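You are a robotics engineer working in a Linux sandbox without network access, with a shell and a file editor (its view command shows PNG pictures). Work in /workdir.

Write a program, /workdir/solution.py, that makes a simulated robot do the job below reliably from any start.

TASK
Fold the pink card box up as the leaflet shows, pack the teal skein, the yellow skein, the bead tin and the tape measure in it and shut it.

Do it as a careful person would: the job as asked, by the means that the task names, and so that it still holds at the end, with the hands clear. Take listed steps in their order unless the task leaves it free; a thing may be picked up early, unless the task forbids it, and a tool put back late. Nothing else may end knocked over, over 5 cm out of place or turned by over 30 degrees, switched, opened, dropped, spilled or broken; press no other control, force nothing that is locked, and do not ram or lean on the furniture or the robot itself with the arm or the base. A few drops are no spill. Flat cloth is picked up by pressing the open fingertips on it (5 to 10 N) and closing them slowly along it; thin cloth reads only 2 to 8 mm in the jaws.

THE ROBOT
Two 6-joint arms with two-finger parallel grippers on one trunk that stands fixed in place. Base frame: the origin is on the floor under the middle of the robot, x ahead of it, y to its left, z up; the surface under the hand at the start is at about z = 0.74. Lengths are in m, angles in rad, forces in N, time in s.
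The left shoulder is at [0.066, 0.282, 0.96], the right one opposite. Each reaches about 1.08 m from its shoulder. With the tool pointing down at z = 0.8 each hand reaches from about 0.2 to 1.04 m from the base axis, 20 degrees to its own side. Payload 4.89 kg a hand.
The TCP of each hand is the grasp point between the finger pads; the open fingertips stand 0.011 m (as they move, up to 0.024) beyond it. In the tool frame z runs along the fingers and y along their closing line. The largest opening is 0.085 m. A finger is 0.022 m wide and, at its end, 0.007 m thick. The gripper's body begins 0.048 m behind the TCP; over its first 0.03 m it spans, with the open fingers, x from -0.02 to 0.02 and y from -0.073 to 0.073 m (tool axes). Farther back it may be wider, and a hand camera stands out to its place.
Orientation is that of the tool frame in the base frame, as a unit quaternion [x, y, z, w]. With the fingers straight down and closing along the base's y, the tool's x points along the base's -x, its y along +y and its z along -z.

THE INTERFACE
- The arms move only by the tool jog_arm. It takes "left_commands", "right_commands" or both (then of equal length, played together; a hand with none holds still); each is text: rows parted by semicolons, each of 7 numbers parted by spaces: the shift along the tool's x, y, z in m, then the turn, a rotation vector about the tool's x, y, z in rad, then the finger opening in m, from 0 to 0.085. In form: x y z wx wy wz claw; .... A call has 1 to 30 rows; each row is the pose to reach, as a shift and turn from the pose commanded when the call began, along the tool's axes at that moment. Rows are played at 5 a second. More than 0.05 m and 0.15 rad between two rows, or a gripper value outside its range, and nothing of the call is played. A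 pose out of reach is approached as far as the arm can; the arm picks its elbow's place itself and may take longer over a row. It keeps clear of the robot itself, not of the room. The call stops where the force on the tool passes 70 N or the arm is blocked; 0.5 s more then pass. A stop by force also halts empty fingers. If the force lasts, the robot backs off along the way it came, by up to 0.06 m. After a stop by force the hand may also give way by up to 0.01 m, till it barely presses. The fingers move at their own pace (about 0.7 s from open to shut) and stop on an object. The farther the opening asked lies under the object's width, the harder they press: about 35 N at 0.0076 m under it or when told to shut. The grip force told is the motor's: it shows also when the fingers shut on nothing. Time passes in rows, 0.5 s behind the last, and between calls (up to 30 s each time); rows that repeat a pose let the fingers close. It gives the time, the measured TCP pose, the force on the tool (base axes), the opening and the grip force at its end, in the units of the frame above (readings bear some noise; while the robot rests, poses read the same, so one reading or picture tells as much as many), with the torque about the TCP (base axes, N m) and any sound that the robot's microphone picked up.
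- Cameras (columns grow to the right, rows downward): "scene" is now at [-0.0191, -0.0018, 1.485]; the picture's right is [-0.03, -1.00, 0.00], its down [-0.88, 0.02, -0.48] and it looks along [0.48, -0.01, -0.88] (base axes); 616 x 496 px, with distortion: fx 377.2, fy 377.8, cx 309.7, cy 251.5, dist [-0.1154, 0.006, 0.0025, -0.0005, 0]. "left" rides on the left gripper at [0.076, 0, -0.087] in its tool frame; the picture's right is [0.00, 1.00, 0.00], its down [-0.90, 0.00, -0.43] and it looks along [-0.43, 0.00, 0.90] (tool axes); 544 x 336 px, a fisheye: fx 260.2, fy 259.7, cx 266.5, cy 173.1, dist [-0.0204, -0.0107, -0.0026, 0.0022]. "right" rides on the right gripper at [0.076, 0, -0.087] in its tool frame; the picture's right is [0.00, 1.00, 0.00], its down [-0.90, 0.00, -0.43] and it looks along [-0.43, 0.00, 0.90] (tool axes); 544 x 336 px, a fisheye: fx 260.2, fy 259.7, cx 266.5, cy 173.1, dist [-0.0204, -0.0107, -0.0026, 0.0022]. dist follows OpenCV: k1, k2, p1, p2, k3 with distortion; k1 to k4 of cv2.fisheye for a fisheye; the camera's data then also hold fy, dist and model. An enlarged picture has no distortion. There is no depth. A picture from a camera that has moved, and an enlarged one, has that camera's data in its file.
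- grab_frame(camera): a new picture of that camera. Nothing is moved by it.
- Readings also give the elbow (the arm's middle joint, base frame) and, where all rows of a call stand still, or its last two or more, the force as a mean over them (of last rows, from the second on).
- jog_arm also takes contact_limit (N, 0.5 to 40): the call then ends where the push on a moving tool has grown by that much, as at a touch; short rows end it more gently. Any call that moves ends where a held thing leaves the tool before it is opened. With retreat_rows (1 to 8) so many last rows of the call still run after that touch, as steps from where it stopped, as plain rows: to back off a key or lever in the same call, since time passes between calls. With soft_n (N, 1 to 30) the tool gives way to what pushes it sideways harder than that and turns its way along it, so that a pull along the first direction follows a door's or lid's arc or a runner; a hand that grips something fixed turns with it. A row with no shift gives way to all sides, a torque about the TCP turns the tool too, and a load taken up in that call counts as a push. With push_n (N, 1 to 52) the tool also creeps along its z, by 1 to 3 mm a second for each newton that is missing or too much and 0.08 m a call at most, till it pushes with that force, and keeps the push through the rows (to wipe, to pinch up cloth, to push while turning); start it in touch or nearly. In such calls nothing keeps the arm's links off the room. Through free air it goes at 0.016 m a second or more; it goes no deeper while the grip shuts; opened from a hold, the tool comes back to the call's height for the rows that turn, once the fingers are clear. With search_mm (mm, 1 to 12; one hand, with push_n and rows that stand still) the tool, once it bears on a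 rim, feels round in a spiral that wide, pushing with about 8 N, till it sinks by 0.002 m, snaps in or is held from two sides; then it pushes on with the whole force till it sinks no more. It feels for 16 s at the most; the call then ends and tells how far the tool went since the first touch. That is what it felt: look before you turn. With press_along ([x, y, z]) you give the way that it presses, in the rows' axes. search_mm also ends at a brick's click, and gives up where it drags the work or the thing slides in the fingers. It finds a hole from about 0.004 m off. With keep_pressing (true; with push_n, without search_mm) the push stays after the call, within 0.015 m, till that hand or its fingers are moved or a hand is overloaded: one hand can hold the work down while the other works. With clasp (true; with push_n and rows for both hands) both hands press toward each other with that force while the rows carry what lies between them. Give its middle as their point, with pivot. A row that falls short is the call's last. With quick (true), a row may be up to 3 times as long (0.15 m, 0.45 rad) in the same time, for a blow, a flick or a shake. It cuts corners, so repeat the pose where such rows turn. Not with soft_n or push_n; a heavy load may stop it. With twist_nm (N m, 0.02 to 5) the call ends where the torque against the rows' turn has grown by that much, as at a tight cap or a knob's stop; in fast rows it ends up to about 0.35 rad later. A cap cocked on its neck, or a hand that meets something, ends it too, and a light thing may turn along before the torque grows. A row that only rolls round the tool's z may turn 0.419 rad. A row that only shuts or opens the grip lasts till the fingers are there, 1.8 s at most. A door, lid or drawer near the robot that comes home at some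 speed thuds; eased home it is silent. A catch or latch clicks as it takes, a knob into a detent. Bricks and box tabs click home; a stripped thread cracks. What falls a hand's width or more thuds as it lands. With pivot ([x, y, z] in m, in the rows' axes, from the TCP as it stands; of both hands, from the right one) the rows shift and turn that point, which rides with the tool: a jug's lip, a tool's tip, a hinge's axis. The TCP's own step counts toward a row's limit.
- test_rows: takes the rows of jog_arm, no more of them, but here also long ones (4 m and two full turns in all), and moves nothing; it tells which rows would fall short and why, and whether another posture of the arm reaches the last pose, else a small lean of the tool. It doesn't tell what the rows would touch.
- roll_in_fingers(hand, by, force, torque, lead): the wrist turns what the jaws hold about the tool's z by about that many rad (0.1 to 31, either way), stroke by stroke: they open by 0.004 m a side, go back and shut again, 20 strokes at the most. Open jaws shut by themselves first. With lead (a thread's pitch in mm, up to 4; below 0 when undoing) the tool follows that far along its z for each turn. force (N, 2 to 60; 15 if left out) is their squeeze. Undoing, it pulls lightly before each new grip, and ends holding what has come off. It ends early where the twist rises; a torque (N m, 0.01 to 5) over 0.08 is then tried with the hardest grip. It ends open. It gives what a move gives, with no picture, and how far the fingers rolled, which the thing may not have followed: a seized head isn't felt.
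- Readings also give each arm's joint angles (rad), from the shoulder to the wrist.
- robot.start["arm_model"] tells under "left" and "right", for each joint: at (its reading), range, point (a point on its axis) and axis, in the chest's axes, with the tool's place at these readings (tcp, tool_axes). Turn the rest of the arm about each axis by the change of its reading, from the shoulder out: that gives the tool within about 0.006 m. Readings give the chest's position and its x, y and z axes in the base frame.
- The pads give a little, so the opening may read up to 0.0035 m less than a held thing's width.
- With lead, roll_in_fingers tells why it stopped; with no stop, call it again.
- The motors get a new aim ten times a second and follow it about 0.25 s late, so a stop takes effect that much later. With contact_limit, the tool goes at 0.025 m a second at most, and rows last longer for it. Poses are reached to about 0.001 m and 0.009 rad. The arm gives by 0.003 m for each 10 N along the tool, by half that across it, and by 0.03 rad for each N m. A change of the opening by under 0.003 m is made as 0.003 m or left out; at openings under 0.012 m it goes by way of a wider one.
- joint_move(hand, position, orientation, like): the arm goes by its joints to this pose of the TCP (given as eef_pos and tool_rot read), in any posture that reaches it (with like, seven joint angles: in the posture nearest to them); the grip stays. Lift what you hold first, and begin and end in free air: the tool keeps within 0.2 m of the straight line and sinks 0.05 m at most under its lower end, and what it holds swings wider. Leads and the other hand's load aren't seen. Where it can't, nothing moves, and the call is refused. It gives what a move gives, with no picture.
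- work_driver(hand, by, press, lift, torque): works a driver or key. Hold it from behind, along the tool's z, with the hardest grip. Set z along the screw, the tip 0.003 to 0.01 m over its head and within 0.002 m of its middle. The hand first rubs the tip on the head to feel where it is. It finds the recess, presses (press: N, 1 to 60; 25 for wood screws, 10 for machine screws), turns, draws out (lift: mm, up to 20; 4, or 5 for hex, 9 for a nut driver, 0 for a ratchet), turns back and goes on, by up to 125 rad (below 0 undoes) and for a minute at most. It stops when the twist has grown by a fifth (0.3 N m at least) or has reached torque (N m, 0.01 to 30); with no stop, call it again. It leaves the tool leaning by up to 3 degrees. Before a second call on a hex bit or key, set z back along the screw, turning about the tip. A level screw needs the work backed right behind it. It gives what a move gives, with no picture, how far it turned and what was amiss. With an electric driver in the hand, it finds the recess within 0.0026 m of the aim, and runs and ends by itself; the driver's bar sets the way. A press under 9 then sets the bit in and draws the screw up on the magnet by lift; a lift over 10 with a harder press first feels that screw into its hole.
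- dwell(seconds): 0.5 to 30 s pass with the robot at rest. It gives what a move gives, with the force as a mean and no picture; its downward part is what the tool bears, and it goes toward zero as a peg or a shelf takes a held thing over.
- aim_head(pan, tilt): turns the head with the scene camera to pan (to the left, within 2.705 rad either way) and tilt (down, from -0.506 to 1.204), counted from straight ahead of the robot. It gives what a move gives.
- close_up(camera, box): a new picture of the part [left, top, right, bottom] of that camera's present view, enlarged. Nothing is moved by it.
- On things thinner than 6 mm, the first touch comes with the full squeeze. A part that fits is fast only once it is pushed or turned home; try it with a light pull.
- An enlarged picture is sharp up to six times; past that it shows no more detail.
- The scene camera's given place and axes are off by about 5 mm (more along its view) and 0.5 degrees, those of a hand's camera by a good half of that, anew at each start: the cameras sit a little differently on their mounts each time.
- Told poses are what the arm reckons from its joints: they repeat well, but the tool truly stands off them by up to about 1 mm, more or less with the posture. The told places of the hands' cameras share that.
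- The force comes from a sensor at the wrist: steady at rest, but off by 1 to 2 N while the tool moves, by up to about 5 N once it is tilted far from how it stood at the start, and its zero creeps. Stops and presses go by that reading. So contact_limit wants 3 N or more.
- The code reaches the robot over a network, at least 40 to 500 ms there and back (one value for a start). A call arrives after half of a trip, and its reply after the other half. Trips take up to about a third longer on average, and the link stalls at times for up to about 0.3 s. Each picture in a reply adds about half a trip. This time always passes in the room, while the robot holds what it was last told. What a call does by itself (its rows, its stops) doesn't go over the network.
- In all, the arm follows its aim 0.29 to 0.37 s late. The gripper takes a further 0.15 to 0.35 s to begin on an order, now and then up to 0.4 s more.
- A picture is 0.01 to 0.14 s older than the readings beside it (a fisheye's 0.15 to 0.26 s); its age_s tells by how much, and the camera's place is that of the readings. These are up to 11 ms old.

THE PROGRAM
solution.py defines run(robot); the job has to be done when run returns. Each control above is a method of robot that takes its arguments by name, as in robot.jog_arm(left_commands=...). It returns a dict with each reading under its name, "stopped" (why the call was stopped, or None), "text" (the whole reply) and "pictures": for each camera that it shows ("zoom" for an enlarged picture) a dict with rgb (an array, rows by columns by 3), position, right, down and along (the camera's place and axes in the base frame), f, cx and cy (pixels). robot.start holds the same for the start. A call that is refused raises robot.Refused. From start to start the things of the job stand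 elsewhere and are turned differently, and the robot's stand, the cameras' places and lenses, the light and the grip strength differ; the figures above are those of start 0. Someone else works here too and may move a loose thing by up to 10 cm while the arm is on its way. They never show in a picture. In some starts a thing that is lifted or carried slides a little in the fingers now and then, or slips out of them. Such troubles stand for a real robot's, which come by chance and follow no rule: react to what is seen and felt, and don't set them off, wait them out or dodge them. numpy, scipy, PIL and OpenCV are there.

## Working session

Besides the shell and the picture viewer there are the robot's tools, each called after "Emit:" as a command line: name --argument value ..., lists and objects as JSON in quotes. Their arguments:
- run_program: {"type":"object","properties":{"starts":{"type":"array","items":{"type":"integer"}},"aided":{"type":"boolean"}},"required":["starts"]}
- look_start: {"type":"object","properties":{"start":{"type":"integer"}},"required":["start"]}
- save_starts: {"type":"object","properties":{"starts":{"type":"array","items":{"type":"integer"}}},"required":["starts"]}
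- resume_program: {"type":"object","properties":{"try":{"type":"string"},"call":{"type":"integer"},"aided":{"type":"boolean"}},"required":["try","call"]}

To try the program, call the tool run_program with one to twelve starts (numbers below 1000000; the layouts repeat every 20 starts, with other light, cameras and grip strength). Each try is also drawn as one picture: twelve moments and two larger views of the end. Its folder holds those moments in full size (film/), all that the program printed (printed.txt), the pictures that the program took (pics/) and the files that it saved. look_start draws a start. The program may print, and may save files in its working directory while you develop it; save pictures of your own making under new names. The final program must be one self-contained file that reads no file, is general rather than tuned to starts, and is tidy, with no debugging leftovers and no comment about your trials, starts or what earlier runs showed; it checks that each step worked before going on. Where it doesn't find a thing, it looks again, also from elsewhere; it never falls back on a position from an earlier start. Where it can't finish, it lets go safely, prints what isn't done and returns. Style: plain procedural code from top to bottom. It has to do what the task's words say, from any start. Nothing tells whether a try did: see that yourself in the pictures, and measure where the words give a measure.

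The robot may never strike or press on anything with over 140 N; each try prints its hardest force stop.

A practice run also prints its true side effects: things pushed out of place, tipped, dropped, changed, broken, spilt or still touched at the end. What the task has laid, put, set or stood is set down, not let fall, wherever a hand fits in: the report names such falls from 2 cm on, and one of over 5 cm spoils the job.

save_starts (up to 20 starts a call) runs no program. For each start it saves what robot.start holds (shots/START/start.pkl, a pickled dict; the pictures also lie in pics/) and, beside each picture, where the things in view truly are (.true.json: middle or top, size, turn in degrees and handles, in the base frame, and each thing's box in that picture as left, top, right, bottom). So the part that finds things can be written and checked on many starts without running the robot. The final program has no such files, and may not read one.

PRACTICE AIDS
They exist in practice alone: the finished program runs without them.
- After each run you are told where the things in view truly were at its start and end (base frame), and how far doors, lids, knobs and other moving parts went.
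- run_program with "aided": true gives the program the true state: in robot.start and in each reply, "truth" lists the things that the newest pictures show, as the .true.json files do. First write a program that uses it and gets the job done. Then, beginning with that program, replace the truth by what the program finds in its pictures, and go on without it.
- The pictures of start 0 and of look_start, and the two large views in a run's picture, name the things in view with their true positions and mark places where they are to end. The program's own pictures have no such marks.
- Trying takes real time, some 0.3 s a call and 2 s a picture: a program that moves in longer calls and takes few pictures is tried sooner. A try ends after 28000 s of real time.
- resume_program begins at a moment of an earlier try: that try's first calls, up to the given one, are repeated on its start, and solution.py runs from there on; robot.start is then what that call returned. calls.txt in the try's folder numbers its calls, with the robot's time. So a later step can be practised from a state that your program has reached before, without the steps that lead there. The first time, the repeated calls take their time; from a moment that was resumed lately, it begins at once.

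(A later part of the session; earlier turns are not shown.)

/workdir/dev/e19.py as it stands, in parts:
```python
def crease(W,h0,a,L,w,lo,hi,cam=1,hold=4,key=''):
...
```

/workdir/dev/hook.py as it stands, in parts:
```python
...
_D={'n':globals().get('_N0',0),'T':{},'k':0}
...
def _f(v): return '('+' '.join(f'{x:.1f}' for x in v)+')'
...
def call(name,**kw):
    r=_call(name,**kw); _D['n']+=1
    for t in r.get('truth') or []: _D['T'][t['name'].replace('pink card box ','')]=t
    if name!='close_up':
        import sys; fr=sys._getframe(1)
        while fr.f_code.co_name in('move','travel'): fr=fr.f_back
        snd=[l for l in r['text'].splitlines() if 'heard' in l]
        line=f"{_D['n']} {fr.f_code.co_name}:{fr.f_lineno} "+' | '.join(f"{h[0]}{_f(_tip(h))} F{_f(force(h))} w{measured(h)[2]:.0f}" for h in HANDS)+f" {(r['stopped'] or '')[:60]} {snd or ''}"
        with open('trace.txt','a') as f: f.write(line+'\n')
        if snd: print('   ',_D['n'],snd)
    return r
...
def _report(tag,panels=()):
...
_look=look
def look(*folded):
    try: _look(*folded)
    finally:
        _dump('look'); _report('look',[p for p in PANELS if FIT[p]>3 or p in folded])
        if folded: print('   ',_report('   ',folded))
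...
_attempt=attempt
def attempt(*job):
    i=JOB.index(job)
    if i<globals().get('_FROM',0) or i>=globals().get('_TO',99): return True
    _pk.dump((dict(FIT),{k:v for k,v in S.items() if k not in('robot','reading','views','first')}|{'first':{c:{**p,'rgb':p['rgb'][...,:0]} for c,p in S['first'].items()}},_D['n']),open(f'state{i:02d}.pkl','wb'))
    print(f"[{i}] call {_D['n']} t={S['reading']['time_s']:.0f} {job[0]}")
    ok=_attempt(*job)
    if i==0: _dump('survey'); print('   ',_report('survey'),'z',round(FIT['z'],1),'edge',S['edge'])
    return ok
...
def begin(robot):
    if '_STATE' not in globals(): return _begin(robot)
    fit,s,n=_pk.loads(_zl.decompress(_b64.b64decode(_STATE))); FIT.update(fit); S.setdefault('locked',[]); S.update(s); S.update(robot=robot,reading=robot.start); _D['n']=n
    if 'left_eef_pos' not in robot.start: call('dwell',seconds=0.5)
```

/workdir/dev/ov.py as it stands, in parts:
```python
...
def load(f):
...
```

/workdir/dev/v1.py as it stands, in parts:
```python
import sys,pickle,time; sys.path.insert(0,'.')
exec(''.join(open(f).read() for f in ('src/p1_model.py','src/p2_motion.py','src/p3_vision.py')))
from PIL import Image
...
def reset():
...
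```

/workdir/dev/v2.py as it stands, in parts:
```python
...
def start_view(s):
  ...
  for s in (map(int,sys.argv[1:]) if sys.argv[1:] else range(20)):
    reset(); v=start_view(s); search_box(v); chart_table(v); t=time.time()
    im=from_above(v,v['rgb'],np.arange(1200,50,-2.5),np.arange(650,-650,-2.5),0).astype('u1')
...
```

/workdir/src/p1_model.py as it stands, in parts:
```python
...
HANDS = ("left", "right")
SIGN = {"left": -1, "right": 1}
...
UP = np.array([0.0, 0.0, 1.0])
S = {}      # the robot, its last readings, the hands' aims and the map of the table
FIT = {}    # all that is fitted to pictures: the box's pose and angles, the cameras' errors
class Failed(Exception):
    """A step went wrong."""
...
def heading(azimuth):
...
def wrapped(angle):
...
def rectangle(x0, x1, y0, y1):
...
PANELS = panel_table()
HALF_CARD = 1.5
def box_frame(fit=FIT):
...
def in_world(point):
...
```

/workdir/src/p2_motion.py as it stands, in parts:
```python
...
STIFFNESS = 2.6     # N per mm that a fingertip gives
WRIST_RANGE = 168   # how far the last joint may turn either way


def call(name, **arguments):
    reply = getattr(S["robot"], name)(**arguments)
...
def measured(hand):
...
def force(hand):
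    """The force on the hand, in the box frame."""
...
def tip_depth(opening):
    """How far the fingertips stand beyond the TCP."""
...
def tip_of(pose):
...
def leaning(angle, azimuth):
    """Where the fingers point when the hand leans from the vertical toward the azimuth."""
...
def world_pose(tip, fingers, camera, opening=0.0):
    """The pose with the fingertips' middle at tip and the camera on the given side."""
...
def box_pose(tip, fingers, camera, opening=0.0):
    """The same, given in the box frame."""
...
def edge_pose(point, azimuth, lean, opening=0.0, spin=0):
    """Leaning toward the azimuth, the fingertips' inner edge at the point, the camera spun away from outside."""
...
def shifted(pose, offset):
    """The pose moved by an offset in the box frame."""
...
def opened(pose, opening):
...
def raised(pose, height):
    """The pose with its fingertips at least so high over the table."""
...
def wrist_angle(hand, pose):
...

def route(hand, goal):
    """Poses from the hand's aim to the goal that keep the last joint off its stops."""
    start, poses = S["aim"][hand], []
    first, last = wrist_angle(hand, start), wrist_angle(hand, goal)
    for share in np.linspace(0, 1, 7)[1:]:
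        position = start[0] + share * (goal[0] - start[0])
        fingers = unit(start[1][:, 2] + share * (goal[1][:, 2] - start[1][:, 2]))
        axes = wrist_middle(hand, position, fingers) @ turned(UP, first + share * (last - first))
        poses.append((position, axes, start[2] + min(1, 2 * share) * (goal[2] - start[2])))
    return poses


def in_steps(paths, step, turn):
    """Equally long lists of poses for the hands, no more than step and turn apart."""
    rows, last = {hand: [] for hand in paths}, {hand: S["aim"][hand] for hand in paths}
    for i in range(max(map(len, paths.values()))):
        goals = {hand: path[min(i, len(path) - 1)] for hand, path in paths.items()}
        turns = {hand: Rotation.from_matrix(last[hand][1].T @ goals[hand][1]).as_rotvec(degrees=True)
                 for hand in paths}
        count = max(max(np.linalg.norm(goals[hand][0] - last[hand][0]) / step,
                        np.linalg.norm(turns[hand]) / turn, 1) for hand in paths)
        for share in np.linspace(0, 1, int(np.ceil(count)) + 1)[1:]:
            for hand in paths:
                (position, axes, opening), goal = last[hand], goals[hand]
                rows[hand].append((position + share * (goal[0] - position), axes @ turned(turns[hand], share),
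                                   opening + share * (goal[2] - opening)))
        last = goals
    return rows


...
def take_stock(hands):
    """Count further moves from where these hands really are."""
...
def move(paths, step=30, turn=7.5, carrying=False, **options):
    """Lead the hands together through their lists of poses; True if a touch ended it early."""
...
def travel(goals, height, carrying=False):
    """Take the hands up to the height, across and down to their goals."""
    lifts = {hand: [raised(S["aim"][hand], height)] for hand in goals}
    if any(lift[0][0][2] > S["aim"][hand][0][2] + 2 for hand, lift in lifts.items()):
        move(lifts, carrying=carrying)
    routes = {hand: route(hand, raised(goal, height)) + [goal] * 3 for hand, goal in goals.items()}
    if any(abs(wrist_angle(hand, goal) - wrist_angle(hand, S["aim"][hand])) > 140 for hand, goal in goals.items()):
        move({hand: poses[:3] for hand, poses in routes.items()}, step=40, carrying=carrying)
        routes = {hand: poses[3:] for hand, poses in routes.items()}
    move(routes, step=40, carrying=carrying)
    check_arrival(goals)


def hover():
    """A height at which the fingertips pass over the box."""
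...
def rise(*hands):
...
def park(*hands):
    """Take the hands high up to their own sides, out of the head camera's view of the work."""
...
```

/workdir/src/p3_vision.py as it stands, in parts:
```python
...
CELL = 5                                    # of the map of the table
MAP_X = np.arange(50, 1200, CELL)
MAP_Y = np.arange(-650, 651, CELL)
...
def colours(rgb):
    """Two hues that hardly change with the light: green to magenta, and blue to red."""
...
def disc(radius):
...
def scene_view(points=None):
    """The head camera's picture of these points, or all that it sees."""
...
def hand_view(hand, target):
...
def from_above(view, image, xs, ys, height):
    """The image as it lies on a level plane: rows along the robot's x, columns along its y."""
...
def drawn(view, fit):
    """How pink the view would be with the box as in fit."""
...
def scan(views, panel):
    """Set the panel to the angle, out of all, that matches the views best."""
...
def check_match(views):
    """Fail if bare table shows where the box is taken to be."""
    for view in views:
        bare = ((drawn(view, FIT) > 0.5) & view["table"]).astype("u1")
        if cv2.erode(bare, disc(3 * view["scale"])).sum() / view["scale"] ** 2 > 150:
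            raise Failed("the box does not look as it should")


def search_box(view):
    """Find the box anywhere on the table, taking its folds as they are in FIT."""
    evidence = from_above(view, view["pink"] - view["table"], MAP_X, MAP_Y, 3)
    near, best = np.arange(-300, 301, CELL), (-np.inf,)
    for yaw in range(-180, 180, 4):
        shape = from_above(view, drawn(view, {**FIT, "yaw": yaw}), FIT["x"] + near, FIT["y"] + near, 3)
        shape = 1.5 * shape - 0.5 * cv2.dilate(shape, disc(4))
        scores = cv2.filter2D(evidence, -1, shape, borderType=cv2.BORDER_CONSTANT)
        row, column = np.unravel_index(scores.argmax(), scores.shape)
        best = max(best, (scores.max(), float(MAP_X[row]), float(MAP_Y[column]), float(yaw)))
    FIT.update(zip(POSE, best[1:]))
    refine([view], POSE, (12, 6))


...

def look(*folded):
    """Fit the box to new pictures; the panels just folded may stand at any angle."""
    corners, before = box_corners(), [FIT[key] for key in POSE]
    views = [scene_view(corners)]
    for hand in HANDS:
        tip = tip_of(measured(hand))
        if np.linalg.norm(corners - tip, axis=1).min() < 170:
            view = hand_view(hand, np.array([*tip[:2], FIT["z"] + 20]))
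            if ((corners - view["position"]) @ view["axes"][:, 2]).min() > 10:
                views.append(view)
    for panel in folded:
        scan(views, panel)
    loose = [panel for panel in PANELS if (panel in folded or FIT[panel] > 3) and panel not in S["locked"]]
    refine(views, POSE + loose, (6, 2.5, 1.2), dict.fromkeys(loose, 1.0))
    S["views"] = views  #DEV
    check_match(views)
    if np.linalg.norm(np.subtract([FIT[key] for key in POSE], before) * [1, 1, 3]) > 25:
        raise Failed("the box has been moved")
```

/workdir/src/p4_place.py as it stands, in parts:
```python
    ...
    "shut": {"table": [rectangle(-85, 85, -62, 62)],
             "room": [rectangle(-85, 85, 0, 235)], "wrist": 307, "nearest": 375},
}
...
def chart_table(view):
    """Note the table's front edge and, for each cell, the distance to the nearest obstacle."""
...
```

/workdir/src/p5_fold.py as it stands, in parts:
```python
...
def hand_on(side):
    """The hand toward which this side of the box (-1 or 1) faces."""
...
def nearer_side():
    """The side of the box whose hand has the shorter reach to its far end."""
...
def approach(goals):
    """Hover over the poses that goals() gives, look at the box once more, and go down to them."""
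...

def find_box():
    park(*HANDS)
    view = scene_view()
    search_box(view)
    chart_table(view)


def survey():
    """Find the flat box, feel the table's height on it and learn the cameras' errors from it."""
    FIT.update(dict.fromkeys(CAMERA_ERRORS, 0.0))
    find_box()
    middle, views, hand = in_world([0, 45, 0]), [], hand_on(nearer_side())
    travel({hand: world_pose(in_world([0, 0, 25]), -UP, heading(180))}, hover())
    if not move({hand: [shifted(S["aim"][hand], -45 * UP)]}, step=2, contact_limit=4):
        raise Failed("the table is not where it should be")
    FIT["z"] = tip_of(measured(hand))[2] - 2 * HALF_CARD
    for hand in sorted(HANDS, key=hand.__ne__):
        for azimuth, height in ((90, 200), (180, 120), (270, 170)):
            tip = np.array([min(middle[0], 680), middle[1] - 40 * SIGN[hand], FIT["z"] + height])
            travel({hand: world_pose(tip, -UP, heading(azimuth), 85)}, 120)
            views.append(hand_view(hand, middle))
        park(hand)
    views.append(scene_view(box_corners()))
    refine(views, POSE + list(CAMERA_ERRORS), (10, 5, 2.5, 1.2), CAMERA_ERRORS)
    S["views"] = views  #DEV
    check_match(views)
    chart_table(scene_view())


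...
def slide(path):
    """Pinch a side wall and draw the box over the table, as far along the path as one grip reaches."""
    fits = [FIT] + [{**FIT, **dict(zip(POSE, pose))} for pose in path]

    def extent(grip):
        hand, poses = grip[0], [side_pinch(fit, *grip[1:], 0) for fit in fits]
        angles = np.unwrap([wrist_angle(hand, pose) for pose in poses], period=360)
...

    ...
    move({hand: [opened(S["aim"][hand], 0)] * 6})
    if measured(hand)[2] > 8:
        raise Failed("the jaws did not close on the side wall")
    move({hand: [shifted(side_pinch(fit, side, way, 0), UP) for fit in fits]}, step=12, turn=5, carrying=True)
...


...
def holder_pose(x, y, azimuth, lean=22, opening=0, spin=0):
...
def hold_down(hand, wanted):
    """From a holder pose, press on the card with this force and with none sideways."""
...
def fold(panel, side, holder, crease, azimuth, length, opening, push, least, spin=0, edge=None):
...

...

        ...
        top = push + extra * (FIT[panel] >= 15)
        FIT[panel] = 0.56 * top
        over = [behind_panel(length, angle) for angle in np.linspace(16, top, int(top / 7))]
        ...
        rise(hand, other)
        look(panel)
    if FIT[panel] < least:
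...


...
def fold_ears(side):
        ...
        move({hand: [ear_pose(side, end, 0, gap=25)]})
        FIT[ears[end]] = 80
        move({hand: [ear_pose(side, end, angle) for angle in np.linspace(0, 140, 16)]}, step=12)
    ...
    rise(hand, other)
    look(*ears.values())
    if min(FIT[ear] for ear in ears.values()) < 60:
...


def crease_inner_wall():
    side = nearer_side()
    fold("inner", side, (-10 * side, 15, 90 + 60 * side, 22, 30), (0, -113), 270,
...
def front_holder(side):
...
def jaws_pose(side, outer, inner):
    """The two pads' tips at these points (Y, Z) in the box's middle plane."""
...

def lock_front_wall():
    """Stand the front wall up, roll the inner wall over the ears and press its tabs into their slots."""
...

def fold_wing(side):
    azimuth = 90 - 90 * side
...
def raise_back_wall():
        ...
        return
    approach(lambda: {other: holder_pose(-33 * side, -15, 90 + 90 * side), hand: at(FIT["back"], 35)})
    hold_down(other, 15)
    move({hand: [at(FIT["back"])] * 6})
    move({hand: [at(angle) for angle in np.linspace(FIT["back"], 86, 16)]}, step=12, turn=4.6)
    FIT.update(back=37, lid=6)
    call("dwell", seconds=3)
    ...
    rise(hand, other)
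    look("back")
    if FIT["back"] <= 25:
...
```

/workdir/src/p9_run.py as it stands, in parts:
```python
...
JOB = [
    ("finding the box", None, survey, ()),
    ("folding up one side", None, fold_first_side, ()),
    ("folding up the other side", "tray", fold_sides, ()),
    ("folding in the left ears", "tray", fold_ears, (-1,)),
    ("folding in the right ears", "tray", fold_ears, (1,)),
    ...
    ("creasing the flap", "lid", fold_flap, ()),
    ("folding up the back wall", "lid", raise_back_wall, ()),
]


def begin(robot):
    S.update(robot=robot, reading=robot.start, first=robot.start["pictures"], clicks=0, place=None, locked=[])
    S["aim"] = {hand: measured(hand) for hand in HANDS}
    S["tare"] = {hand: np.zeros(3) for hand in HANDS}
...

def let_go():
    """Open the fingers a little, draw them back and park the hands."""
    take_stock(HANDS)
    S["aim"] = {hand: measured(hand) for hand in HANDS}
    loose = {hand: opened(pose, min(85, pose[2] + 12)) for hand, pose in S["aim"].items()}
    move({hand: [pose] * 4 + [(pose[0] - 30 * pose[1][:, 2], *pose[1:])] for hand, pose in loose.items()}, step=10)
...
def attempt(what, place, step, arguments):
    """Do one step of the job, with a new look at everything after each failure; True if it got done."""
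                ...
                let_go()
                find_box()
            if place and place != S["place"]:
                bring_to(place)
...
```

View /workdir/dev/m0.png

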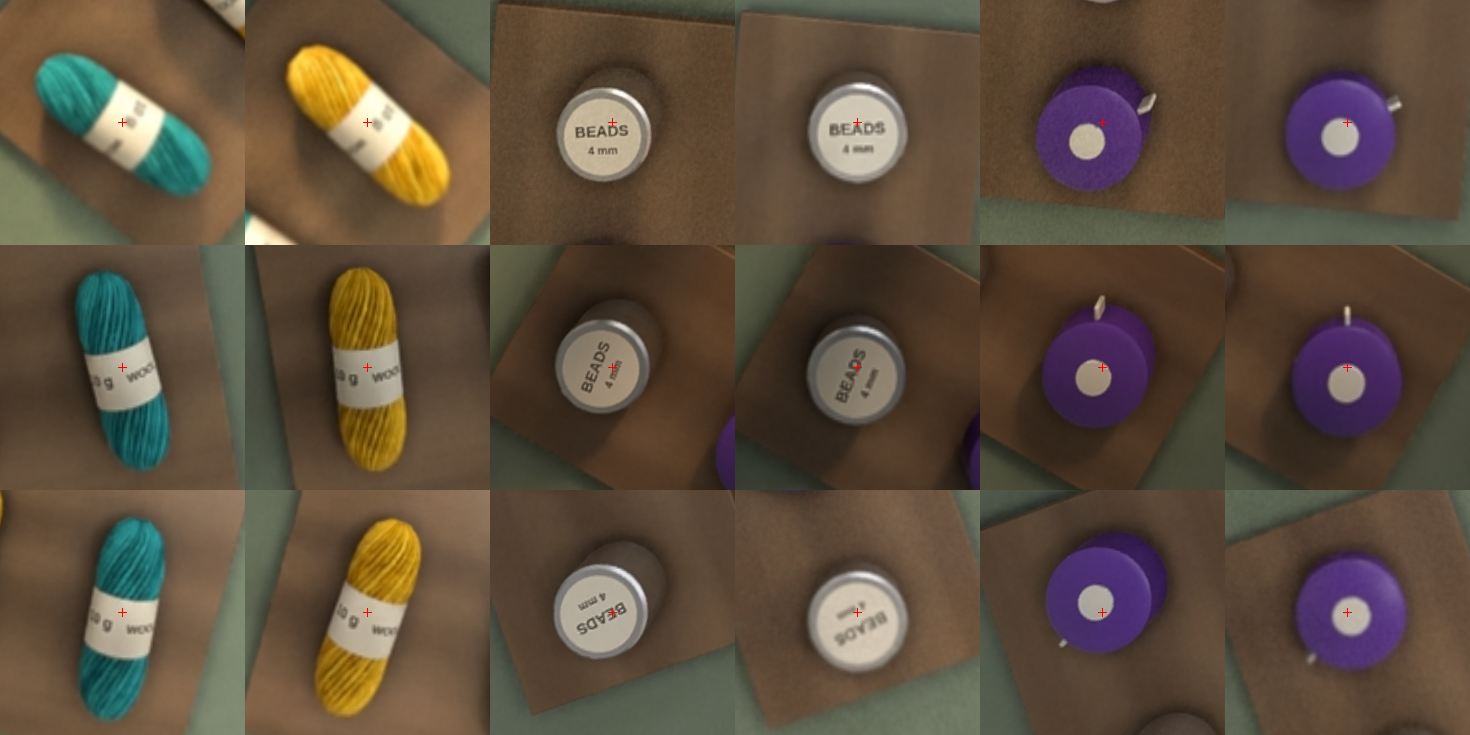

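```bash
cd /workdir; cp -r src dev/src_040; python3 - <<'E'
import re
def sub(f,a,b,n=1):
    s=open(f).read(); assert s.count(a)>=1,(f,a); open(f,'w').write(s.replace(a,b) if n==0 else s.replace(a,b,n))
m='src/p2_motion.py'
sub(m,'''WRIST_RANGE = 168   # how far the last joint may turn either way
''','''WRIST_RANGE = 168   # how far the last joint may turn either way
HAND_POINTS = np.array([(0, 0, 0), (0, 45, -65), (0, -45, -65), (76, 0, -100), (-35, 0, -105),
                        (0, 0, -130), (0, 0, -185), (0, 0, -240)])
''')
sub(m,'''def route(hand, goal):
    """Poses from the hand's aim to the goal that keep the last joint off its stops."""''','''def route(hand, goal, swerve):
    """Poses from the hand's aim to the goal that swerve to its own side and keep the last joint off its stops."""''')
sub(m,'''    for share in np.linspace(0, 1, 7)[1:]:
        position = start[0] + share * (goal[0] - start[0])
''','''    for share in np.linspace(0, 1, 11):
        position = start[0] + share * (goal[0] - start[0]) - heading(90) * SIGN[hand] * swerve * np.sin(np.pi * share)
''')
sub(m,'''def in_steps(''','''def hand_gap(poses):
    left, right = (position + HAND_POINTS @ axes.T for position, axes, _ in poses)
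    return np.linalg.norm(left[:, None] - right, axis=2).min()


def in_steps(''')
sub(m,'''        take_stock(HANDS)
        if "left the tool" not in stopped and''','''        done = int(re.match(r"\\D*(\\d*)", stopped).group(1) or 1)
        S["aim"].update({hand: poses[:done][-1] for hand, poses in rows.items()})
        take_stock(HANDS)
        if "left the tool" not in stopped and''')
sub(m,'''        done = int(re.search(r"\\d+", stopped).group())
''','')
sub(m,'''    routes = {hand: route(hand, raised(goal, height)) + [goal] * 3 for hand, goal in goals.items()}
    if any(abs(wrist_angle(hand, goal) - wrist_angle(hand, S["aim"][hand])) > 140 for hand, goal in goals.items()):
        move({hand: poses[:3] for hand, poses in routes.items()}, step=40, carrying=carrying)
        routes = {hand: poses[3:] for hand, poses in routes.items()}
    move(routes, step=40, carrying=carrying)
''','''    for swerve in range(0, 161, 40):
        routes = {hand: route(hand, raised(goal, height), swerve) for hand, goal in goals.items()}
        gaps = [hand_gap(poses) for poses in zip(*(routes.get(hand, [S["aim"][hand]] * 11) for hand in HANDS))]
        if min(gaps) >= min(95, gaps[0] - 2, gaps[-1] - 2):
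            break
    wide = any(abs(wrist_angle(hand, goal) - wrist_angle(hand, S["aim"][hand])) > 140 for hand, goal in goals.items())
    if wide:
        move({hand: poses[1:6] for hand, poses in routes.items()}, step=40, carrying=carrying)
    move({hand: routes[hand][6 if wide else 1:] + [goal] * 3 for hand, goal in goals.items()}, step=40, carrying=carrying)
''')
v='src/p3_vision.py'
sub(v,'''    """Fail if bare table shows where the box is taken to be."""
    for view in views:
        bare = ((drawn(view, FIT) > 0.5) & view["table"]).astype("u1")
        if cv2.erode(bare, disc(3 * view["scale"])).sum() / view["scale"] ** 2 > 150:
''','''    """Fail if bare table shows where the box is taken to be, or card where the table should be bare."""
    for view in views:
        box = drawn(view, FIT) > 0.5
        bare = cv2.erode((box & view["table"]).astype("u1"), disc(3 * view["scale"])).sum() / view["scale"] ** 2
        stray = (from_above(view, view["pink"] * ~box, MAP_X, MAP_Y, 0) > 0.5) & (S["room"] > 0)
        S["match"] = max(S.get("match", (0, 0)), (ndimage.binary_erosion(stray).sum() * CELL ** 2, bare))  #DEV
        if bare > 150 or ndimage.binary_erosion(stray).sum() * CELL ** 2 > 1000:
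''')
sub(v,'''def search_box(view):
    """Find the box anywhere on the table, taking its folds as they are in FIT."""''','''def search_box(view, turn):
    """Find the box anywhere on the table, folded as in FIT and turned from there by no more than turn."""''')
sub(v,"for yaw in range(-180, 180, 4):","for yaw in wrapped(FIT[\"yaw\"] + np.arange(-turn, turn, 4)):")
sub(v,'''


def look(*folded):
    """Fit the box to new pictures; the panels just folded may stand at any angle."""
    corners,''','''

def expect(angles):
    """Note where these panels should come to rest; the next look measures them anew."""
    FIT.update(angles)
    S["unsure"] += [panel for panel in angles if panel not in S["unsure"]]


def look():
    """Fit the box to new pictures."""
    corners,''')
sub(v,'''    for panel in folded:
        scan(views, panel)
    loose = [panel for panel in PANELS if (panel in folded or FIT[panel] > 3) and panel not in S["locked"]]''','''    for panel in S["unsure"]:
        scan(views, panel)
    loose = [panel for panel in PANELS if (panel in S["unsure"] or FIT[panel] > 3) and panel not in S["locked"]]''')
sub(v,'''        raise Failed("the box has been moved")
''','''        raise Failed("the box has been moved")
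    S["unsure"] = []
''')
sub('src/p4_place.py','''"room": [rectangle(-85, 85, 0, 235)]''','''"room": [rectangle(-85, 85, 0, 235), rectangle(-125, 125, 90, 190)]''')
f='src/p5_fold.py'
sub(f,'''def find_box():
    park(*HANDS)
    view = scene_view()
    search_box(view)
''','''def find_box(turn):
    park(*HANDS)
    view = scene_view()
    search_box(view, turn)
''')
sub(f,"    find_box()\n    middle","    find_box(180)\n    middle")
sub(f,'''        for azimuth, height in ((90, 200), (180, 120), (270, 170)):
            tip = np.array([min(middle[0], 680), middle[1] - 40 * SIGN[hand], FIT["z"] + height])''','''        for azimuth, aside, height in ((90, 40, 200), (180, -70, 130), (180, 130, 130), (270, 40, 170)):
            tip = np.array([min(middle[0], 680), middle[1] - aside * SIGN[hand], FIT["z"] + height])''')
sub(f,"    if measured(hand)[2] > 8:\n","    if not 1 < measured(hand)[2] < 8:\n")
sub(f,"FIT[panel] = 0.56 * top","expect({panel: 0.56 * top})")
sub(f,"look(panel)","look()")
sub(f,"FIT[ears[end]] = 80","expect({ears[end]: 80})")
sub(f,"look(*ears.values())","look()")
sub(f,'''def crease_inner_wall():
    side = nearer_side()''','''def crease_inner_wall():
    side = -nearer_side()''')
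s=open(f).read(); a=s.index('def lock_front_wall'); b=s.index('def fold_wing')
s=s[:a]+'''def on_wall_top(side, height):
    """The shut fingers over the front wall's top, near its end on this side."""
    return box_pose(np.array([58 * side, -56.5, height]), leaning(35, 90 - 90 * side), np.array([side, 0, 0]))


def lock_front_wall():
    """Stand the front wall up, roll the inner wall over the ears and press its tabs into their slots."""
    side = -nearer_side()
    hand, other = hand_on(side), hand_on(-side)

    def at_wall(angle, gap=0):
        cos, sin = np.cos(np.radians(angle)), np.sin(np.radians(angle))
        outer = np.array([-61.5 - 36 * cos - HALF_CARD * sin - gap, HALF_CARD + 36 * sin - HALF_CARD * cos])
        return jaws_pose(side, outer, outer + 60)

    approach(lambda: {other: holder_pose(*front_holder(side)), hand: at_wall(45, gap=25)})
    hold_down(other, 34)
    expect({"front": FIT["front"], "inner": FIT["inner"]})
    stand = [at_wall(angle) for angle in (45, 55, 65, 75, 85, 91)]
    roll = [jaws_pose(side, (-63, outer), inner) for outer, inner in (
        (38, (-26, 70)), (38, (-24, 56.5)), (32, (-26, 44)), (26, (-33, 30)), (19, (-44, 20)))]
    move({hand: stand}, step=10)
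    move({hand: [pose for pose in roll for _ in range(3)]}, step=4, turn=2.3)
    clicks = S["clicks"]
    if measured(hand)[2] < 30:
        travel({other: on_wall_top(-side, 68)}, 85)
        move({other: [on_wall_top(-side, 46)]}, step=3)
        call("dwell", seconds=2.5)
        for nudge in (0, 1.5, -1.5):
            move({other: [on_wall_top(-side, 60)]}, step=4)
            move({hand: [jaws_pose(side, (nudge - 63, 14), (nudge - 63 + opening, 14))
                         for opening in [13] * 5 + [9] * 6]}, step=4)
            move({other: [on_wall_top(-side, 46)]}, step=2)
            move({other: [shifted(S["aim"][other], UP * np.clip((force(other)[2] - 55) / STIFFNESS, -12, 0))]}, step=2)
            call("dwell", seconds=3)
            if S["clicks"] >= clicks + 2:
                break
    rise(other)
    if S["clicks"] == clicks:
        move({hand: (stand + roll)[::-1]}, step=6, turn=4)
        raise Failed("the tabs did not click into their slots")
    S["locked"] = ["front", "top", "inner", "left side", "right side", "left front ear", "right front ear"]
    FIT.update(dict.fromkeys(S["locked"], 89.7))
    S["unsure"] = []
    move({hand: [opened(S["aim"][hand], 30)] * 4})
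    rise(hand)
    look()


'''+s[b:]
s=s.replace('''    approach(lambda: {other: holder_pose(-33 * side, -15, 90 + 90 * side), hand: at(FIT["back"], 35)})
    hold_down(other, 15)
    move({hand: [at(FIT["back"])] * 6})
''','''    approach(lambda: {other: on_wall_top(-side, 61.5), hand: at(FIT["back"], 35)})
    hold_down(other, 22)
    move({hand: [at(FIT["back"])] * 6})
    if not 1 < measured(hand)[2] < 8:
        raise Failed("the jaws did not close on the wing")
''').replace('FIT.update(back=37, lid=6)','expect({"back": 37, "lid": 5})').replace('look("back")','look()')
open(f,'w').write(s)
r='src/p9_run.py'
sub(r,'''raise_back_wall, ()),
''','''raise_back_wall, ()),
    *((f"packing the {name}", "shut", pack, (name,)) for name in THINGS),
    ("shutting the lid", "shut", shut_lid, ()),
''')
sub(r,"clicks=0, place=None, locked=[])","clicks=0, place=None,\n             locked=[], unsure=[], held=None)")
sub(r,'''    """Open the fingers a little, draw them back and park the hands."""
    take_stock(HANDS)
    S["aim"] = {hand: measured(hand) for hand in HANDS}
''','''    """Put back what a hand holds, open the fingers a little, draw them back and park the hands."""
    take_stock(HANDS)
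    if S["held"]:
        put_back()
    S["aim"] = {hand: measured(hand) for hand in HANDS}
''')
sub(r,'''                find_box()
''','''                if step is not survey:
                    find_box(60)
                    look()
''')
sub(r,'''            break
    let_go()
''','''            break
    attempt("clearing the hands away", None, let_go, ())
''')
h='dev/hook.py'
sub(h,'''def look(*folded):
    try: _look(*folded)''','''def look():
    folded=list(S['unsure']); S['match']=(0,0)
    try: _look()''')
sub(h,"_report('look',","_report('look'+_f(S['match']),")
sub(h,"    i=JOB.index(job)\n","    if job not in JOB: return _attempt(*job)\n    i=JOB.index(job)\n")
sub(h,"S.setdefault('locked',[]);","S.update(locked=[],unsure=[],held=None);")
sub(h,"{(r['stopped'] or '')[:60]} {snd or ''}\"","g{hand_gap([measured(h) for h in HANDS]):.0f} {(r['stopped'] or '')[:70]} {snd or ''}\"")
E
cat > src/p6_pack.py <<'E'


# ---------------------------------------------------------------- packing

# name: length, width, height of its outline over the table, fingertips' height over its underside, place in the box
THINGS = {
    "teal skein": (86, 30, 17, 7, (50, 9)),
    "yellow skein": (86, 30, 17, 7, (-50, 9)),
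    "bead tin": (42, 42, 26, 6, (0, 32)),
    "tape measure": (47, 47, 15, 4.5, (0, -19)),
}
PIXEL = 1.5     # of the plans in which things are sought
BOARD = 6       # the thickness of the boards on which they lie


def thing_masks(view, xs, ys, height):
    """For each thing, where its colour shows on a level plan of the view."""
    plan = from_above(view, view["rgb"], xs, ys, height)
    magenta, warm = colours(plan)
    lit = plan.max(2) > 25
    masks = {"teal skein": lit & (magenta + warm < -0.4) & (warm < -0.05),
             "yellow skein": lit & (warm - magenta > 0.8) & (magenta < -0.2),
             "tape measure": lit & (magenta - warm > 0.3)}
    coloured = cv2.morphologyEx(np.any(list(masks.values()), 0).astype("u1"), cv2.MORPH_CLOSE, disc(25 / PIXEL))
    brighter = cv2.morphologyEx(np.log(plan[..., 2] + 4), cv2.MORPH_TOPHAT, disc(30 / PIXEL)) > 0.2
    masks["bead tin"] = lit & brighter & (abs(magenta + 0.03) < 0.07) & (warm < 0.25) & (coloured == 0)
    return masks


def outlines(mask, name):
    """The convex outlines of the mask's patches; a skein's two ends count as one patch."""
    mask = mask.astype("u1")
    if name == "bead tin":
        mask = cv2.morphologyEx(cv2.morphologyEx(mask, cv2.MORPH_CLOSE, disc(2)), cv2.MORPH_OPEN, disc(5))
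    mask = cv2.morphologyEx(mask, cv2.MORPH_OPEN, disc(2))
    labels, count = ndimage.label(cv2.dilate(mask, disc(19 / PIXEL)) if "skein" in name else mask)
    return [cv2.convexHull(np.argwhere(labels * mask == label).astype("f4")) for label in range(1, count + 1)]


def spot(view, name, xs, ys):
    """The middle and the azimuth of the patch that has the thing's colour and size, or None."""
    length, width, height = THINGS[name][:3]
    least, found = 0.3, None
    for outline in outlines(thing_masks(view, xs, ys, height)[name], name):
        sizes = PIXEL * (np.sort(cv2.minAreaRect(outline)[1]) + 1)
        misfit, shape = abs(np.log(sizes / (width, length))).max(), cv2.moments(outline)
        if misfit < least:
            middle = np.array([xs[0], ys[0]]) + PIXEL * np.array([shape["m10"], shape["m01"]]) / shape["m00"]
            azimuth = np.degrees(np.arctan2(2 * shape["mu11"], shape["mu20"] - shape["mu02"])) / 2
            least, found = misfit, (np.array([*middle, FIT["z"]]), azimuth)
    return found


def plan_round(point):
    return [middle + np.arange(-130, 130, PIXEL) for middle in point[:2]]


def search_thing(name):
    """Look for the thing all over the table: with the head, then with the hands from several places."""
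    xs, ys = np.arange(S["edge"], S["edge"] + 620, PIXEL), np.arange(S["ends"][0], S["ends"][1], PIXEL)
    for end in S["ends"][::-1 if "skein" in name else 1]:
        half = np.array([(x, y, FIT["z"]) for x in xs[[0, -1]] for y in (end, -0.15 * end)])
        found = spot(scene_view(half), name, xs, ys)
        if found:
            return found
    for hand in HANDS:
        for ahead, aside in ((150, 300), (350, 300), (350, 80), (150, 80)):
            point = np.array([min(S["edge"] + ahead, 780), -aside * SIGN[hand], FIT["z"]])
            travel({hand: world_pose(point + 220 * UP, -UP, heading(180), 85)}, hover())
            found = spot(hand_view(hand, point), name, xs, ys)
            if found:
                break
        park(hand)
        if found:
            return found
    raise Failed(f"the {name} is nowhere to be seen")


def in_box_frame(point):
    origin, axes = box_frame()
    return axes.T @ (point - origin)


def is_packed(name, middle, azimuth):
    """Whether the thing lies near its place and clear of the wings and the flap that will come in."""
    length, width, _, _, place = THINGS[name]
    point = in_box_frame(middle)[:2]
    ends = point + np.outer([-1, 1], heading(azimuth - FIT["yaw"])[:2]) * (length - width) / 2
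    return (np.linalg.norm(point - place) < 11 and abs(ends[:, 0]).max() + width / 2 < 75
            and ends[:, 1].min() - width / 2 > -48)


def over_thing(hand, name, point, height):
    """Hover over the point, and follow the thing with the hand's camera till it lies below."""
    for _ in range(3):
        travel({hand: world_pose(point + height * UP, -UP, heading(180), 85)}, hover())
        view = hand_view(hand, point)
        found = spot(view, name, *plan_round(point))
        if not found:
            break
        if np.linalg.norm(found[0] - point) < 25:
            return view, *found
        point = found[0]
    raise Failed(f"the {name} is not where it was seen")


def choose_grip(hand, name, view, middle, azimuth):
    """The pose at the table's height in which the fingers have the most room beside the thing."""
    length, width, height = THINGS[name][:3]
    xs, ys = plan_round(middle)
    masks = thing_masks(view, xs, ys, height)
    clutter = np.any([mask for other, mask in masks.items() if other != name], 0).astype("f4")
    walls = (np.array([in_world([x, y, 0])[:2] for x, y in PANELS["base"][3]]) - (xs[0], ys[0])) / PIXEL
    cv2.polylines(clutter, [np.round(walls[:, ::-1]).astype("i4")], True, 1, 10)

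    def mean_on(image, direction, radii, sideways):
        points = [middle + radius * heading(direction) + aside * heading(direction + 90)
                  for radius in radii for aside in sideways]
        return ndimage.map_coordinates(image, ((np.array(points)[:, :2] - (xs[0], ys[0])) / PIXEL).T, order=1).mean()

    cameras = azimuth + np.arange(0, 360, 180 if length > width else 15)
    if name == "tape measure":      # its tab is to point into a corner of its place
        pale = from_above(view, view["rgb"].min(2), xs, ys, height)
        tab = max(range(0, 360, 5), key=lambda direction: mean_on(pale, direction, (26, 28), [0])
                  - mean_on(pale, direction, (26, 28), (-6, 6)))
        cameras = tab + np.arange(45, 360, 90)
    # Near the table's ends the hand leans inward, so that the forearm stays over the table.
    inward = np.clip((230 - abs(S["ends"] - middle[1]).min()) / 4, 0, 22) * -np.sign(middle[1])

    def pose(camera):
        return world_pose(middle, leaning(inward * heading(camera)[1], camera), heading(camera), width + 16)

    def cost(camera):
        crowding = sum(mean_on(clutter, camera + way, width / 2 + np.arange(3, 24, 3), range(-12, 13, 3))
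                       for way in (-90, 90))
        wrist = abs(wrist_angle(hand, pose(camera)))
        return 600 * crowding + wrist + 1000 * (wrist > WRIST_RANGE - 8) - 8 * abs(inward * heading(camera)[1])

    return pose(min(cameras, key=cost))


def with_opening(pose, opening):
    """The pose with another opening and the fingertips where they were."""
    return tip_of(pose) - pose[1][:, 2] * tip_depth(opening), pose[1], opening


def pick_up(hand, name, grip):
    """Feel the surface beside the thing with the open fingertips, and take hold of it."""
    _, width, _, above, _ = THINGS[name]
    travel({hand: shifted(grip, 38 * UP)}, 80)
    if not move({hand: [shifted(grip, -5 * UP)]}, step=3, contact_limit=4):
        raise Failed(f"there is no surface under the {name}")
    lowest = tip_of(measured(hand))[2] - 11 * abs(grip[1][2, 0]) - FIT["z"]
    if lowest > BOARD + 4:
        raise Failed(f"a finger came down on something beside the {name}")
    grip = with_opening(shifted(S["aim"][hand], above * UP), width)
    move({hand: [opened(grip, width + 16)] * 2 + [opened(grip, width - 9)] * 6})
    if not width - 6 < measured(hand)[2] < width + 9:
        raise Failed(f"the jaws did not close on the {name}")
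    S["held"] = (hand, S["aim"][hand])


def still_held(hand):
    return measured(hand)[2] > S["aim"][hand][2] + 2.5


def set_down(hand, pose, highest):
    """Lower what the hand holds till it stands, no more than highest above the pose, and let it go."""
    touched = move({hand: [shifted(pose, 12 * UP), shifted(pose, -6 * UP)]}, step=3, carrying=True, contact_limit=5)
    if not touched or S["aim"][hand][0][2] > pose[0][2] + highest:
        raise Failed("the thing in the hand did not come down where it should")
    move({hand: [opened(S["aim"][hand], measured(hand)[2] + 5)] * 5})
    S["held"] = None
    rise(hand)


def put_back():
    hand, pose = S["held"]
    if still_held(hand):
        travel({hand: shifted(pose, 30 * UP)}, 72, carrying=True)
        set_down(hand, pose, 30)
    S["held"] = None


def pack(name):
    """Carry the thing low over the side wall to its place, set it down and see that it lies there."""
    _, width, _, above, place = THINGS[name]
    middle, azimuth = search_thing(name)
    if is_packed(name, middle, azimuth):
        return
    side = 1 if in_box_frame(middle)[0] > 0 else -1
    hand, outside = hand_on(side), abs(in_box_frame(middle)[0]) > 150
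    pick_up(hand, name, choose_grip(hand, name, *over_thing(hand, name, middle, 90 if outside else hover())))
    _, axes, opening = S["aim"][hand]
    lean = np.degrees(np.arcsin(axes[2, 0]))

    def at(x, height):
        tip = np.array([x, place[1], height + above + 11 * abs(axes[2, 0])])
        return opened(box_pose(tip, leaning(-lean, 270), heading(270), width), opening)

    if outside:
        travel({hand: at(150 * side, 38)}, 38 + above, carrying=True)
    travel({hand: at(place[0], 64)}, 64 + above, carrying=True)
    look()
    if not still_held(hand):
        raise Failed(f"the {name} has slipped out of the fingers")
    move({hand: [at(place[0], 64), at(place[0], 40)]}, step=6, carrying=True)
    set_down(hand, at(place[0], 2 * HALF_CARD), 13)
    point = in_world([*place, 0])
    found = spot(hand_view(hand, point), name, *plan_round(point))
    park(hand)
    if not (found and is_packed(name, *found)):
        raise Failed(f"the {name} does not lie in its place")
E
cat > src/p7_shut.py <<'E'


# ---------------------------------------------------------------- shutting
# The swing is the sum of the back wall's and the lid's angles: 180 when the box is shut.

def along(angle):
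    return np.array([0, np.cos(np.radians(angle)), np.sin(np.radians(angle))])


def on_lid(swing, distance):
    """The point in the lid's middle plane so far from its crease."""
    return np.array([0, 61.5, HALF_CARD]) + 47.8 * along(min(swing, 90)) + distance * along(swing)


def shut_lid():
    """Swing the lid over, pin it at its crease while the flap is tucked in, and press it home."""
    side = nearer_side()
    hand, other = hand_on(side), hand_on(-side)

    def behind_lid(swing, gap=0, distance=None):
        lean = np.clip(166 - swing, -6, 20)
        if swing < 70:
            point = on_lid(swing, 113.1) + HALF_CARD * along(swing - 90) + 16 * leaning(lean, 90) + (0, gap, 0)
        else:
            point = (on_lid(swing, distance or np.interp(swing, (70, 100), (97, 78)))
                     + (HALF_CARD + gap) * along(swing - 90))
        return edge_pose(point + (8 * side, 0, 0), 90, lean, spin=-20 * side)

    def pinning(swing, depth):
        return shifted(behind_lid(swing, distance=18), -depth * UP)

    def on_flap(swing, flap, gap=0):
        point = on_lid(swing, 113.1) + 25 * along(swing + flap) + (HALF_CARD + gap) * along(swing + flap - 90)
        return edge_pose(point - (12 * side, 0, 0), 270, np.interp(swing + flap, (195, 260), (14, 25)))

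    def on_wall():
        return box_pose(np.array([-35 * side, -58, 63]), leaning(45, 270 - 20 * side), heading(270 - 20 * side))

    start = FIT["back"] + FIT["lid"]
    approach(lambda: {other: on_wall(), hand: behind_lid(start, gap=22)})
    hold_down(other, 11)
    expect({"back": 54, "lid": 40})
    move({hand: [behind_lid(swing) for swing in np.linspace(start + 3, 140, 24)]}, step=12)
    clear = shifted(S["aim"][other], (0, -45, 14))
    move({other: [shifted(S["aim"][other], (0, -4, 8)), clear, raised(clear, 140), on_flap(140, 56, gap=18)]}, step=20)
    move({other: [on_flap(140, 56), on_flap(142, 62)]}, step=6)
    move({hand: [behind_lid(140, gap=12), pinning(141, -12)]}, step=20)
    move({hand: [pinning(141, 3)]}, step=4)
    depth = 3 + np.clip((7 - force(hand)[2]) / STIFFNESS, -4, 6)
    tuck = ((143, 72), (145, 84), (148, 96), (152, 104), (155, 105), (159, 105), (163, 105))
    move({other: [on_flap(*angles) for angles in tuck], hand: [pinning(swing, depth) for swing, _ in tuck]}, step=4)
    move({other: [shifted(S["aim"][other], offset) for offset in ((0, -20, 4), (-80 * side, -80, 40))]}, step=20)
    move({hand: [pinning(swing, depth + 2) for swing in np.linspace(163, 181, 6)]}, step=3)
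    call("dwell", seconds=4)
    move({hand: [pinning(181, -12)]}, step=3)
    expect({"back": 90, "lid": 90, "flap": 88})
    move({hand: [pinning(181, -110)]}, step=20)
    look()
    if FIT["back"] + FIT["lid"] < 172:
        raise Failed("the lid does not stay shut")
E
cat >> dev/hook.py <<'E'
_spot=spot
def spot(view,name,xs,ys):
    r=_spot(view,name,xs,ys)
    _pk.dump((dict(FIT),{k:view[k] for k in('camera','rgb','f','centre','position','axes','mount','scale')},name,xs,ys),open(f"spot{_D['n']:03d}.pkl",'wb'))
    with open('trace.txt','a') as f: f.write(f"{_D['n']} spot {view['camera']} {name} {r and (_f(r[0][:2]),_f(in_box_frame(r[0])[:2]),round(r[1]))}\n")
    return r
E
sed -i 's/search_box(v);/search_box(v,180);/' dev/v2.py
cat > dev/v9.py <<'E'
exec(open('dev/v2.py').read().rsplit('if __name__',1)[0])
def near(T,name,r):
    if not r: return 'NONE'
    t=min([t for t in T if t['name'] in name],key=lambda t:np.linalg.norm(1000*np.array(t['centre'][:2])-r[0][:2]))
    c=1000*np.array(t['centre'])-(3*heading(t['yaw']) if 'tape' in name else 0)
    return f"{np.round(r[0][:2]-c[:2],1)}"+(f"{wrapped(2*(r[1]-t['yaw']))/2:.0f}" if 'skein' in name else '')
for s in range(20):
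    reset(); v=start_view(s); chart_table(v); d=json.load(open(f'shots/{s}/pics/000_scene.true.json')); T=[x for x in d.values() if isinstance(x,list)][0]
    xs, ys = np.arange(S["edge"], S["edge"] + 620, PIXEL), np.arange(S["ends"][0], S["ends"][1], PIXEL); t=time.time()
    print(s,*[near(T,n,spot(v,n,xs,ys)) for n in THINGS],round(time.time()-t,1))
for s in (3,5,16):
    fit,out=pickle.load(open(f'runs/040_start{s}/items.pkl','rb')); FIT.update(fit); T=[n for n,v in out[1:]]
    for t,v in out[1:]:
        c=1000*np.array(t['centre']); print(s,v['camera'],t['name'],*[near(T,n,spot(v,n,*plan_round(c))) for n in THINGS])
E
python3 dev/v9.py
```

```text
0 [-5.6  6.3]-0 [-5.1  6. ]-0 [-7.4 17.2] [-6.3 13.7] 0.4
1 [-2.  -4.2]1 [-2.1 -5.2]1 [-4.4 -5.3] [-3.2 -6.2] 0.4
2 [23.6  5.5]-2 [20.2  5.9]-2 [17.  -3.8] [16.9 -4.4] 0.4
3 [8.  7.4]-0 [7.  6.9]1 [7.8 4.6] [10.6  3.2] 0.4
4 [1.2 9.1]-1 [0.2 7.9]-1 [432.6 566.8] [5.3 4.9] 0.3
5 [ 5.3 -5.6]1 [ 3.7 -4.7]1 [1.9 5.1] [4.1 3.4] 0.3
6 [4. 4.]2 [4.2 3.2]3 [ 8.8 -1.2] [11.4 -3. ] 0.4
7 [-4.   2.3]0 [-4.4  3.1]-1 [-2.9  0.7] [-3.2  1.4] 0.4
8 [ 2.7 -1. ]-2 [ 2.  -1.1]-2 [ 512.  -219.8] [2.2 3.7] 0.5
9 [3.5 1.1]0 [4.8 1.4]0 [-2.7 -0.8] [-0.8 -1.1] 0.7
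10 [-2.1 -8.3]4 NONE [-2.9 -3.5] [-2.2 -4.5] 0.7
11 [ 9.1 11.4]-2 [ 8.5 11.1]-2 [ 1.5 15.1] [ 1.7 16.3] 0.7
12 [-1.1  9.1]-1 [-1.8  8.7]-2 [-1.4  3.8] [-0.6  3.4] 0.5
13 [-0.4 -1.9]1 [-2.  -1.8]2 [-0.4  5.1] [-0.4  5.5] 0.4
14 [0.6 2.6]-1 [1.4 2.3]-1 [-0.8 -0.4] [ 1.8 -1.5] 0.7
15 [-5.3 10.6]-1 [-4.5  5.4]-10 [-6.9 13.3] [-4.9 11.7] 0.7
16 [-2.2 13.2]2 [-3.  12.6]2 [ 0.4 11.5] [1.5 9.9] 0.7
17 [0.4 0.2]-1 [-0.7  0.2]-0 [-2.7 -1.1] [-0.5 -2. ] 0.7
18 [11.2 10.1]-1 [12.8  8.4]-1 [9.8 2.6] [10.9  0.7] 0.7
19 [ 3.4 -9.2]-1 [  3.6 -10.5]-1 [ 0.8 -7. ] [ 2.  -7.4] 0.7
3 scene skein [-0.6  1.2]-0 [-1.1  0.2]0 NONE NONE
3 left skein [0.6 0.3]0 [ 0.1 -0.1]1 NONE NONE
3 scene skein [-0.8  0.9]-0 [-1.   0.5]1 NONE NONE
3 left skein [1.2 1.6]-3 [ 0.5 -0.3]0 NONE NONE
3 scene bead tin NONE NONE [-3.4  1.2] [ 0.5 -1. ]
3 right bead tin NONE NONE [ 110.6 -111.8] [ 1.7 -0.3]
3 scene tape measure NONE NONE [-3.1  1.1] [ 0.6 -1. ]
3 right tape measure NONE NONE [-0.1 -0.6] [ 1.8 -0.7]
5 scene skein [ 6.2 -2.1]0 [ 4.4 -2.3]0 NONE NONE
5 left skein [ 0.9 -0.1]-1 [-7.5 -2. ]-3 NONE NONE
5 scene skein [ 6.1 -2. ]1 [ 4.5 -2.1]0 NONE NONE
5 left skein [1.8 0.8]0 [ 0.3 -0.3]-0 NONE NONE
5 scene bead tin NONE NONE [-9.   0.6] [-4.3 -1.3]
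5 right bead tin NONE NONE [-2.2 -0.1] [-1.4  0.1]
5 scene tape measure NONE NONE [-9.2  0.6] [-4.2 -1.4]
5 right tape measure NONE NONE [-3.2  1.6] [ 0.8 -0.5]
16 scene skein [ 7.4 -0. ]0 [4.9 0.7]-0 NONE NONE
16 left skein [ 2.  -0.4]-1 [-0.3 -0.6]-2 [ 45.7 814.8] NONE
16 scene skein [ 7.6 -0. ]0 [5.  0.8]-0 NONE NONE
16 left skein [-3.8  1.4]-1 [ 1.9 -0.3]-1 [-82.9 667.9] NONE
16 scene bead tin NONE NONE NONE [-7.4  0.6]
16 right bead tin NONE NONE [-1.4  0.4] [-1.1 -0.3]
16 scene tape measure NONE NONE NONE [-7.4  0.7]
16 right tape measure NONE NONE [-5.1 -0.2] [ 1.1 -0.5]
```

```bash
cd /workdir; cat > dev/v10.py <<'E'
exec(open('dev/v2.py').read().rsplit('if __name__',1)[0])
def show(v,xs,ys):
    p=from_above(v,v['rgb'],xs,ys,26).astype('u1'); m=thing_masks(v,xs,ys,26)['bead tin']; q=p.copy(); q[m]=(255,0,0)
    for o in outlines(m,'bead tin'): cv2.polylines(q,[o[...,::-1].astype('i4')],True,(0,255,255))
    return p,q
ims=[]
for s in (4,8):
    reset(); v=start_view(s); chart_table(v)
    xs, ys = np.arange(S["edge"], S["edge"] + 620, PIXEL), np.arange(S["ends"][0], S["ends"][1], PIXEL)
    ims.append(cv2.resize(show(v,xs,ys)[1],(750,380)))
top=np.hstack(ims); ims=[]
for s,i in ((3,6),(16,5),(16,2)):
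    fit,out=pickle.load(open(f'runs/040_start{s}/items.pkl','rb')); FIT.update(fit); t,v=out[i]
    ims+=[cv2.resize(a,(250,250)) for a in show(v,*plan_round(1000*np.array(t['centre'])))]
cv2.imwrite('dev/m0.png',np.vstack([top,np.hstack(ims)])[...,::-1])
E
python3 dev/v10.py
```

```text
(no output)
```

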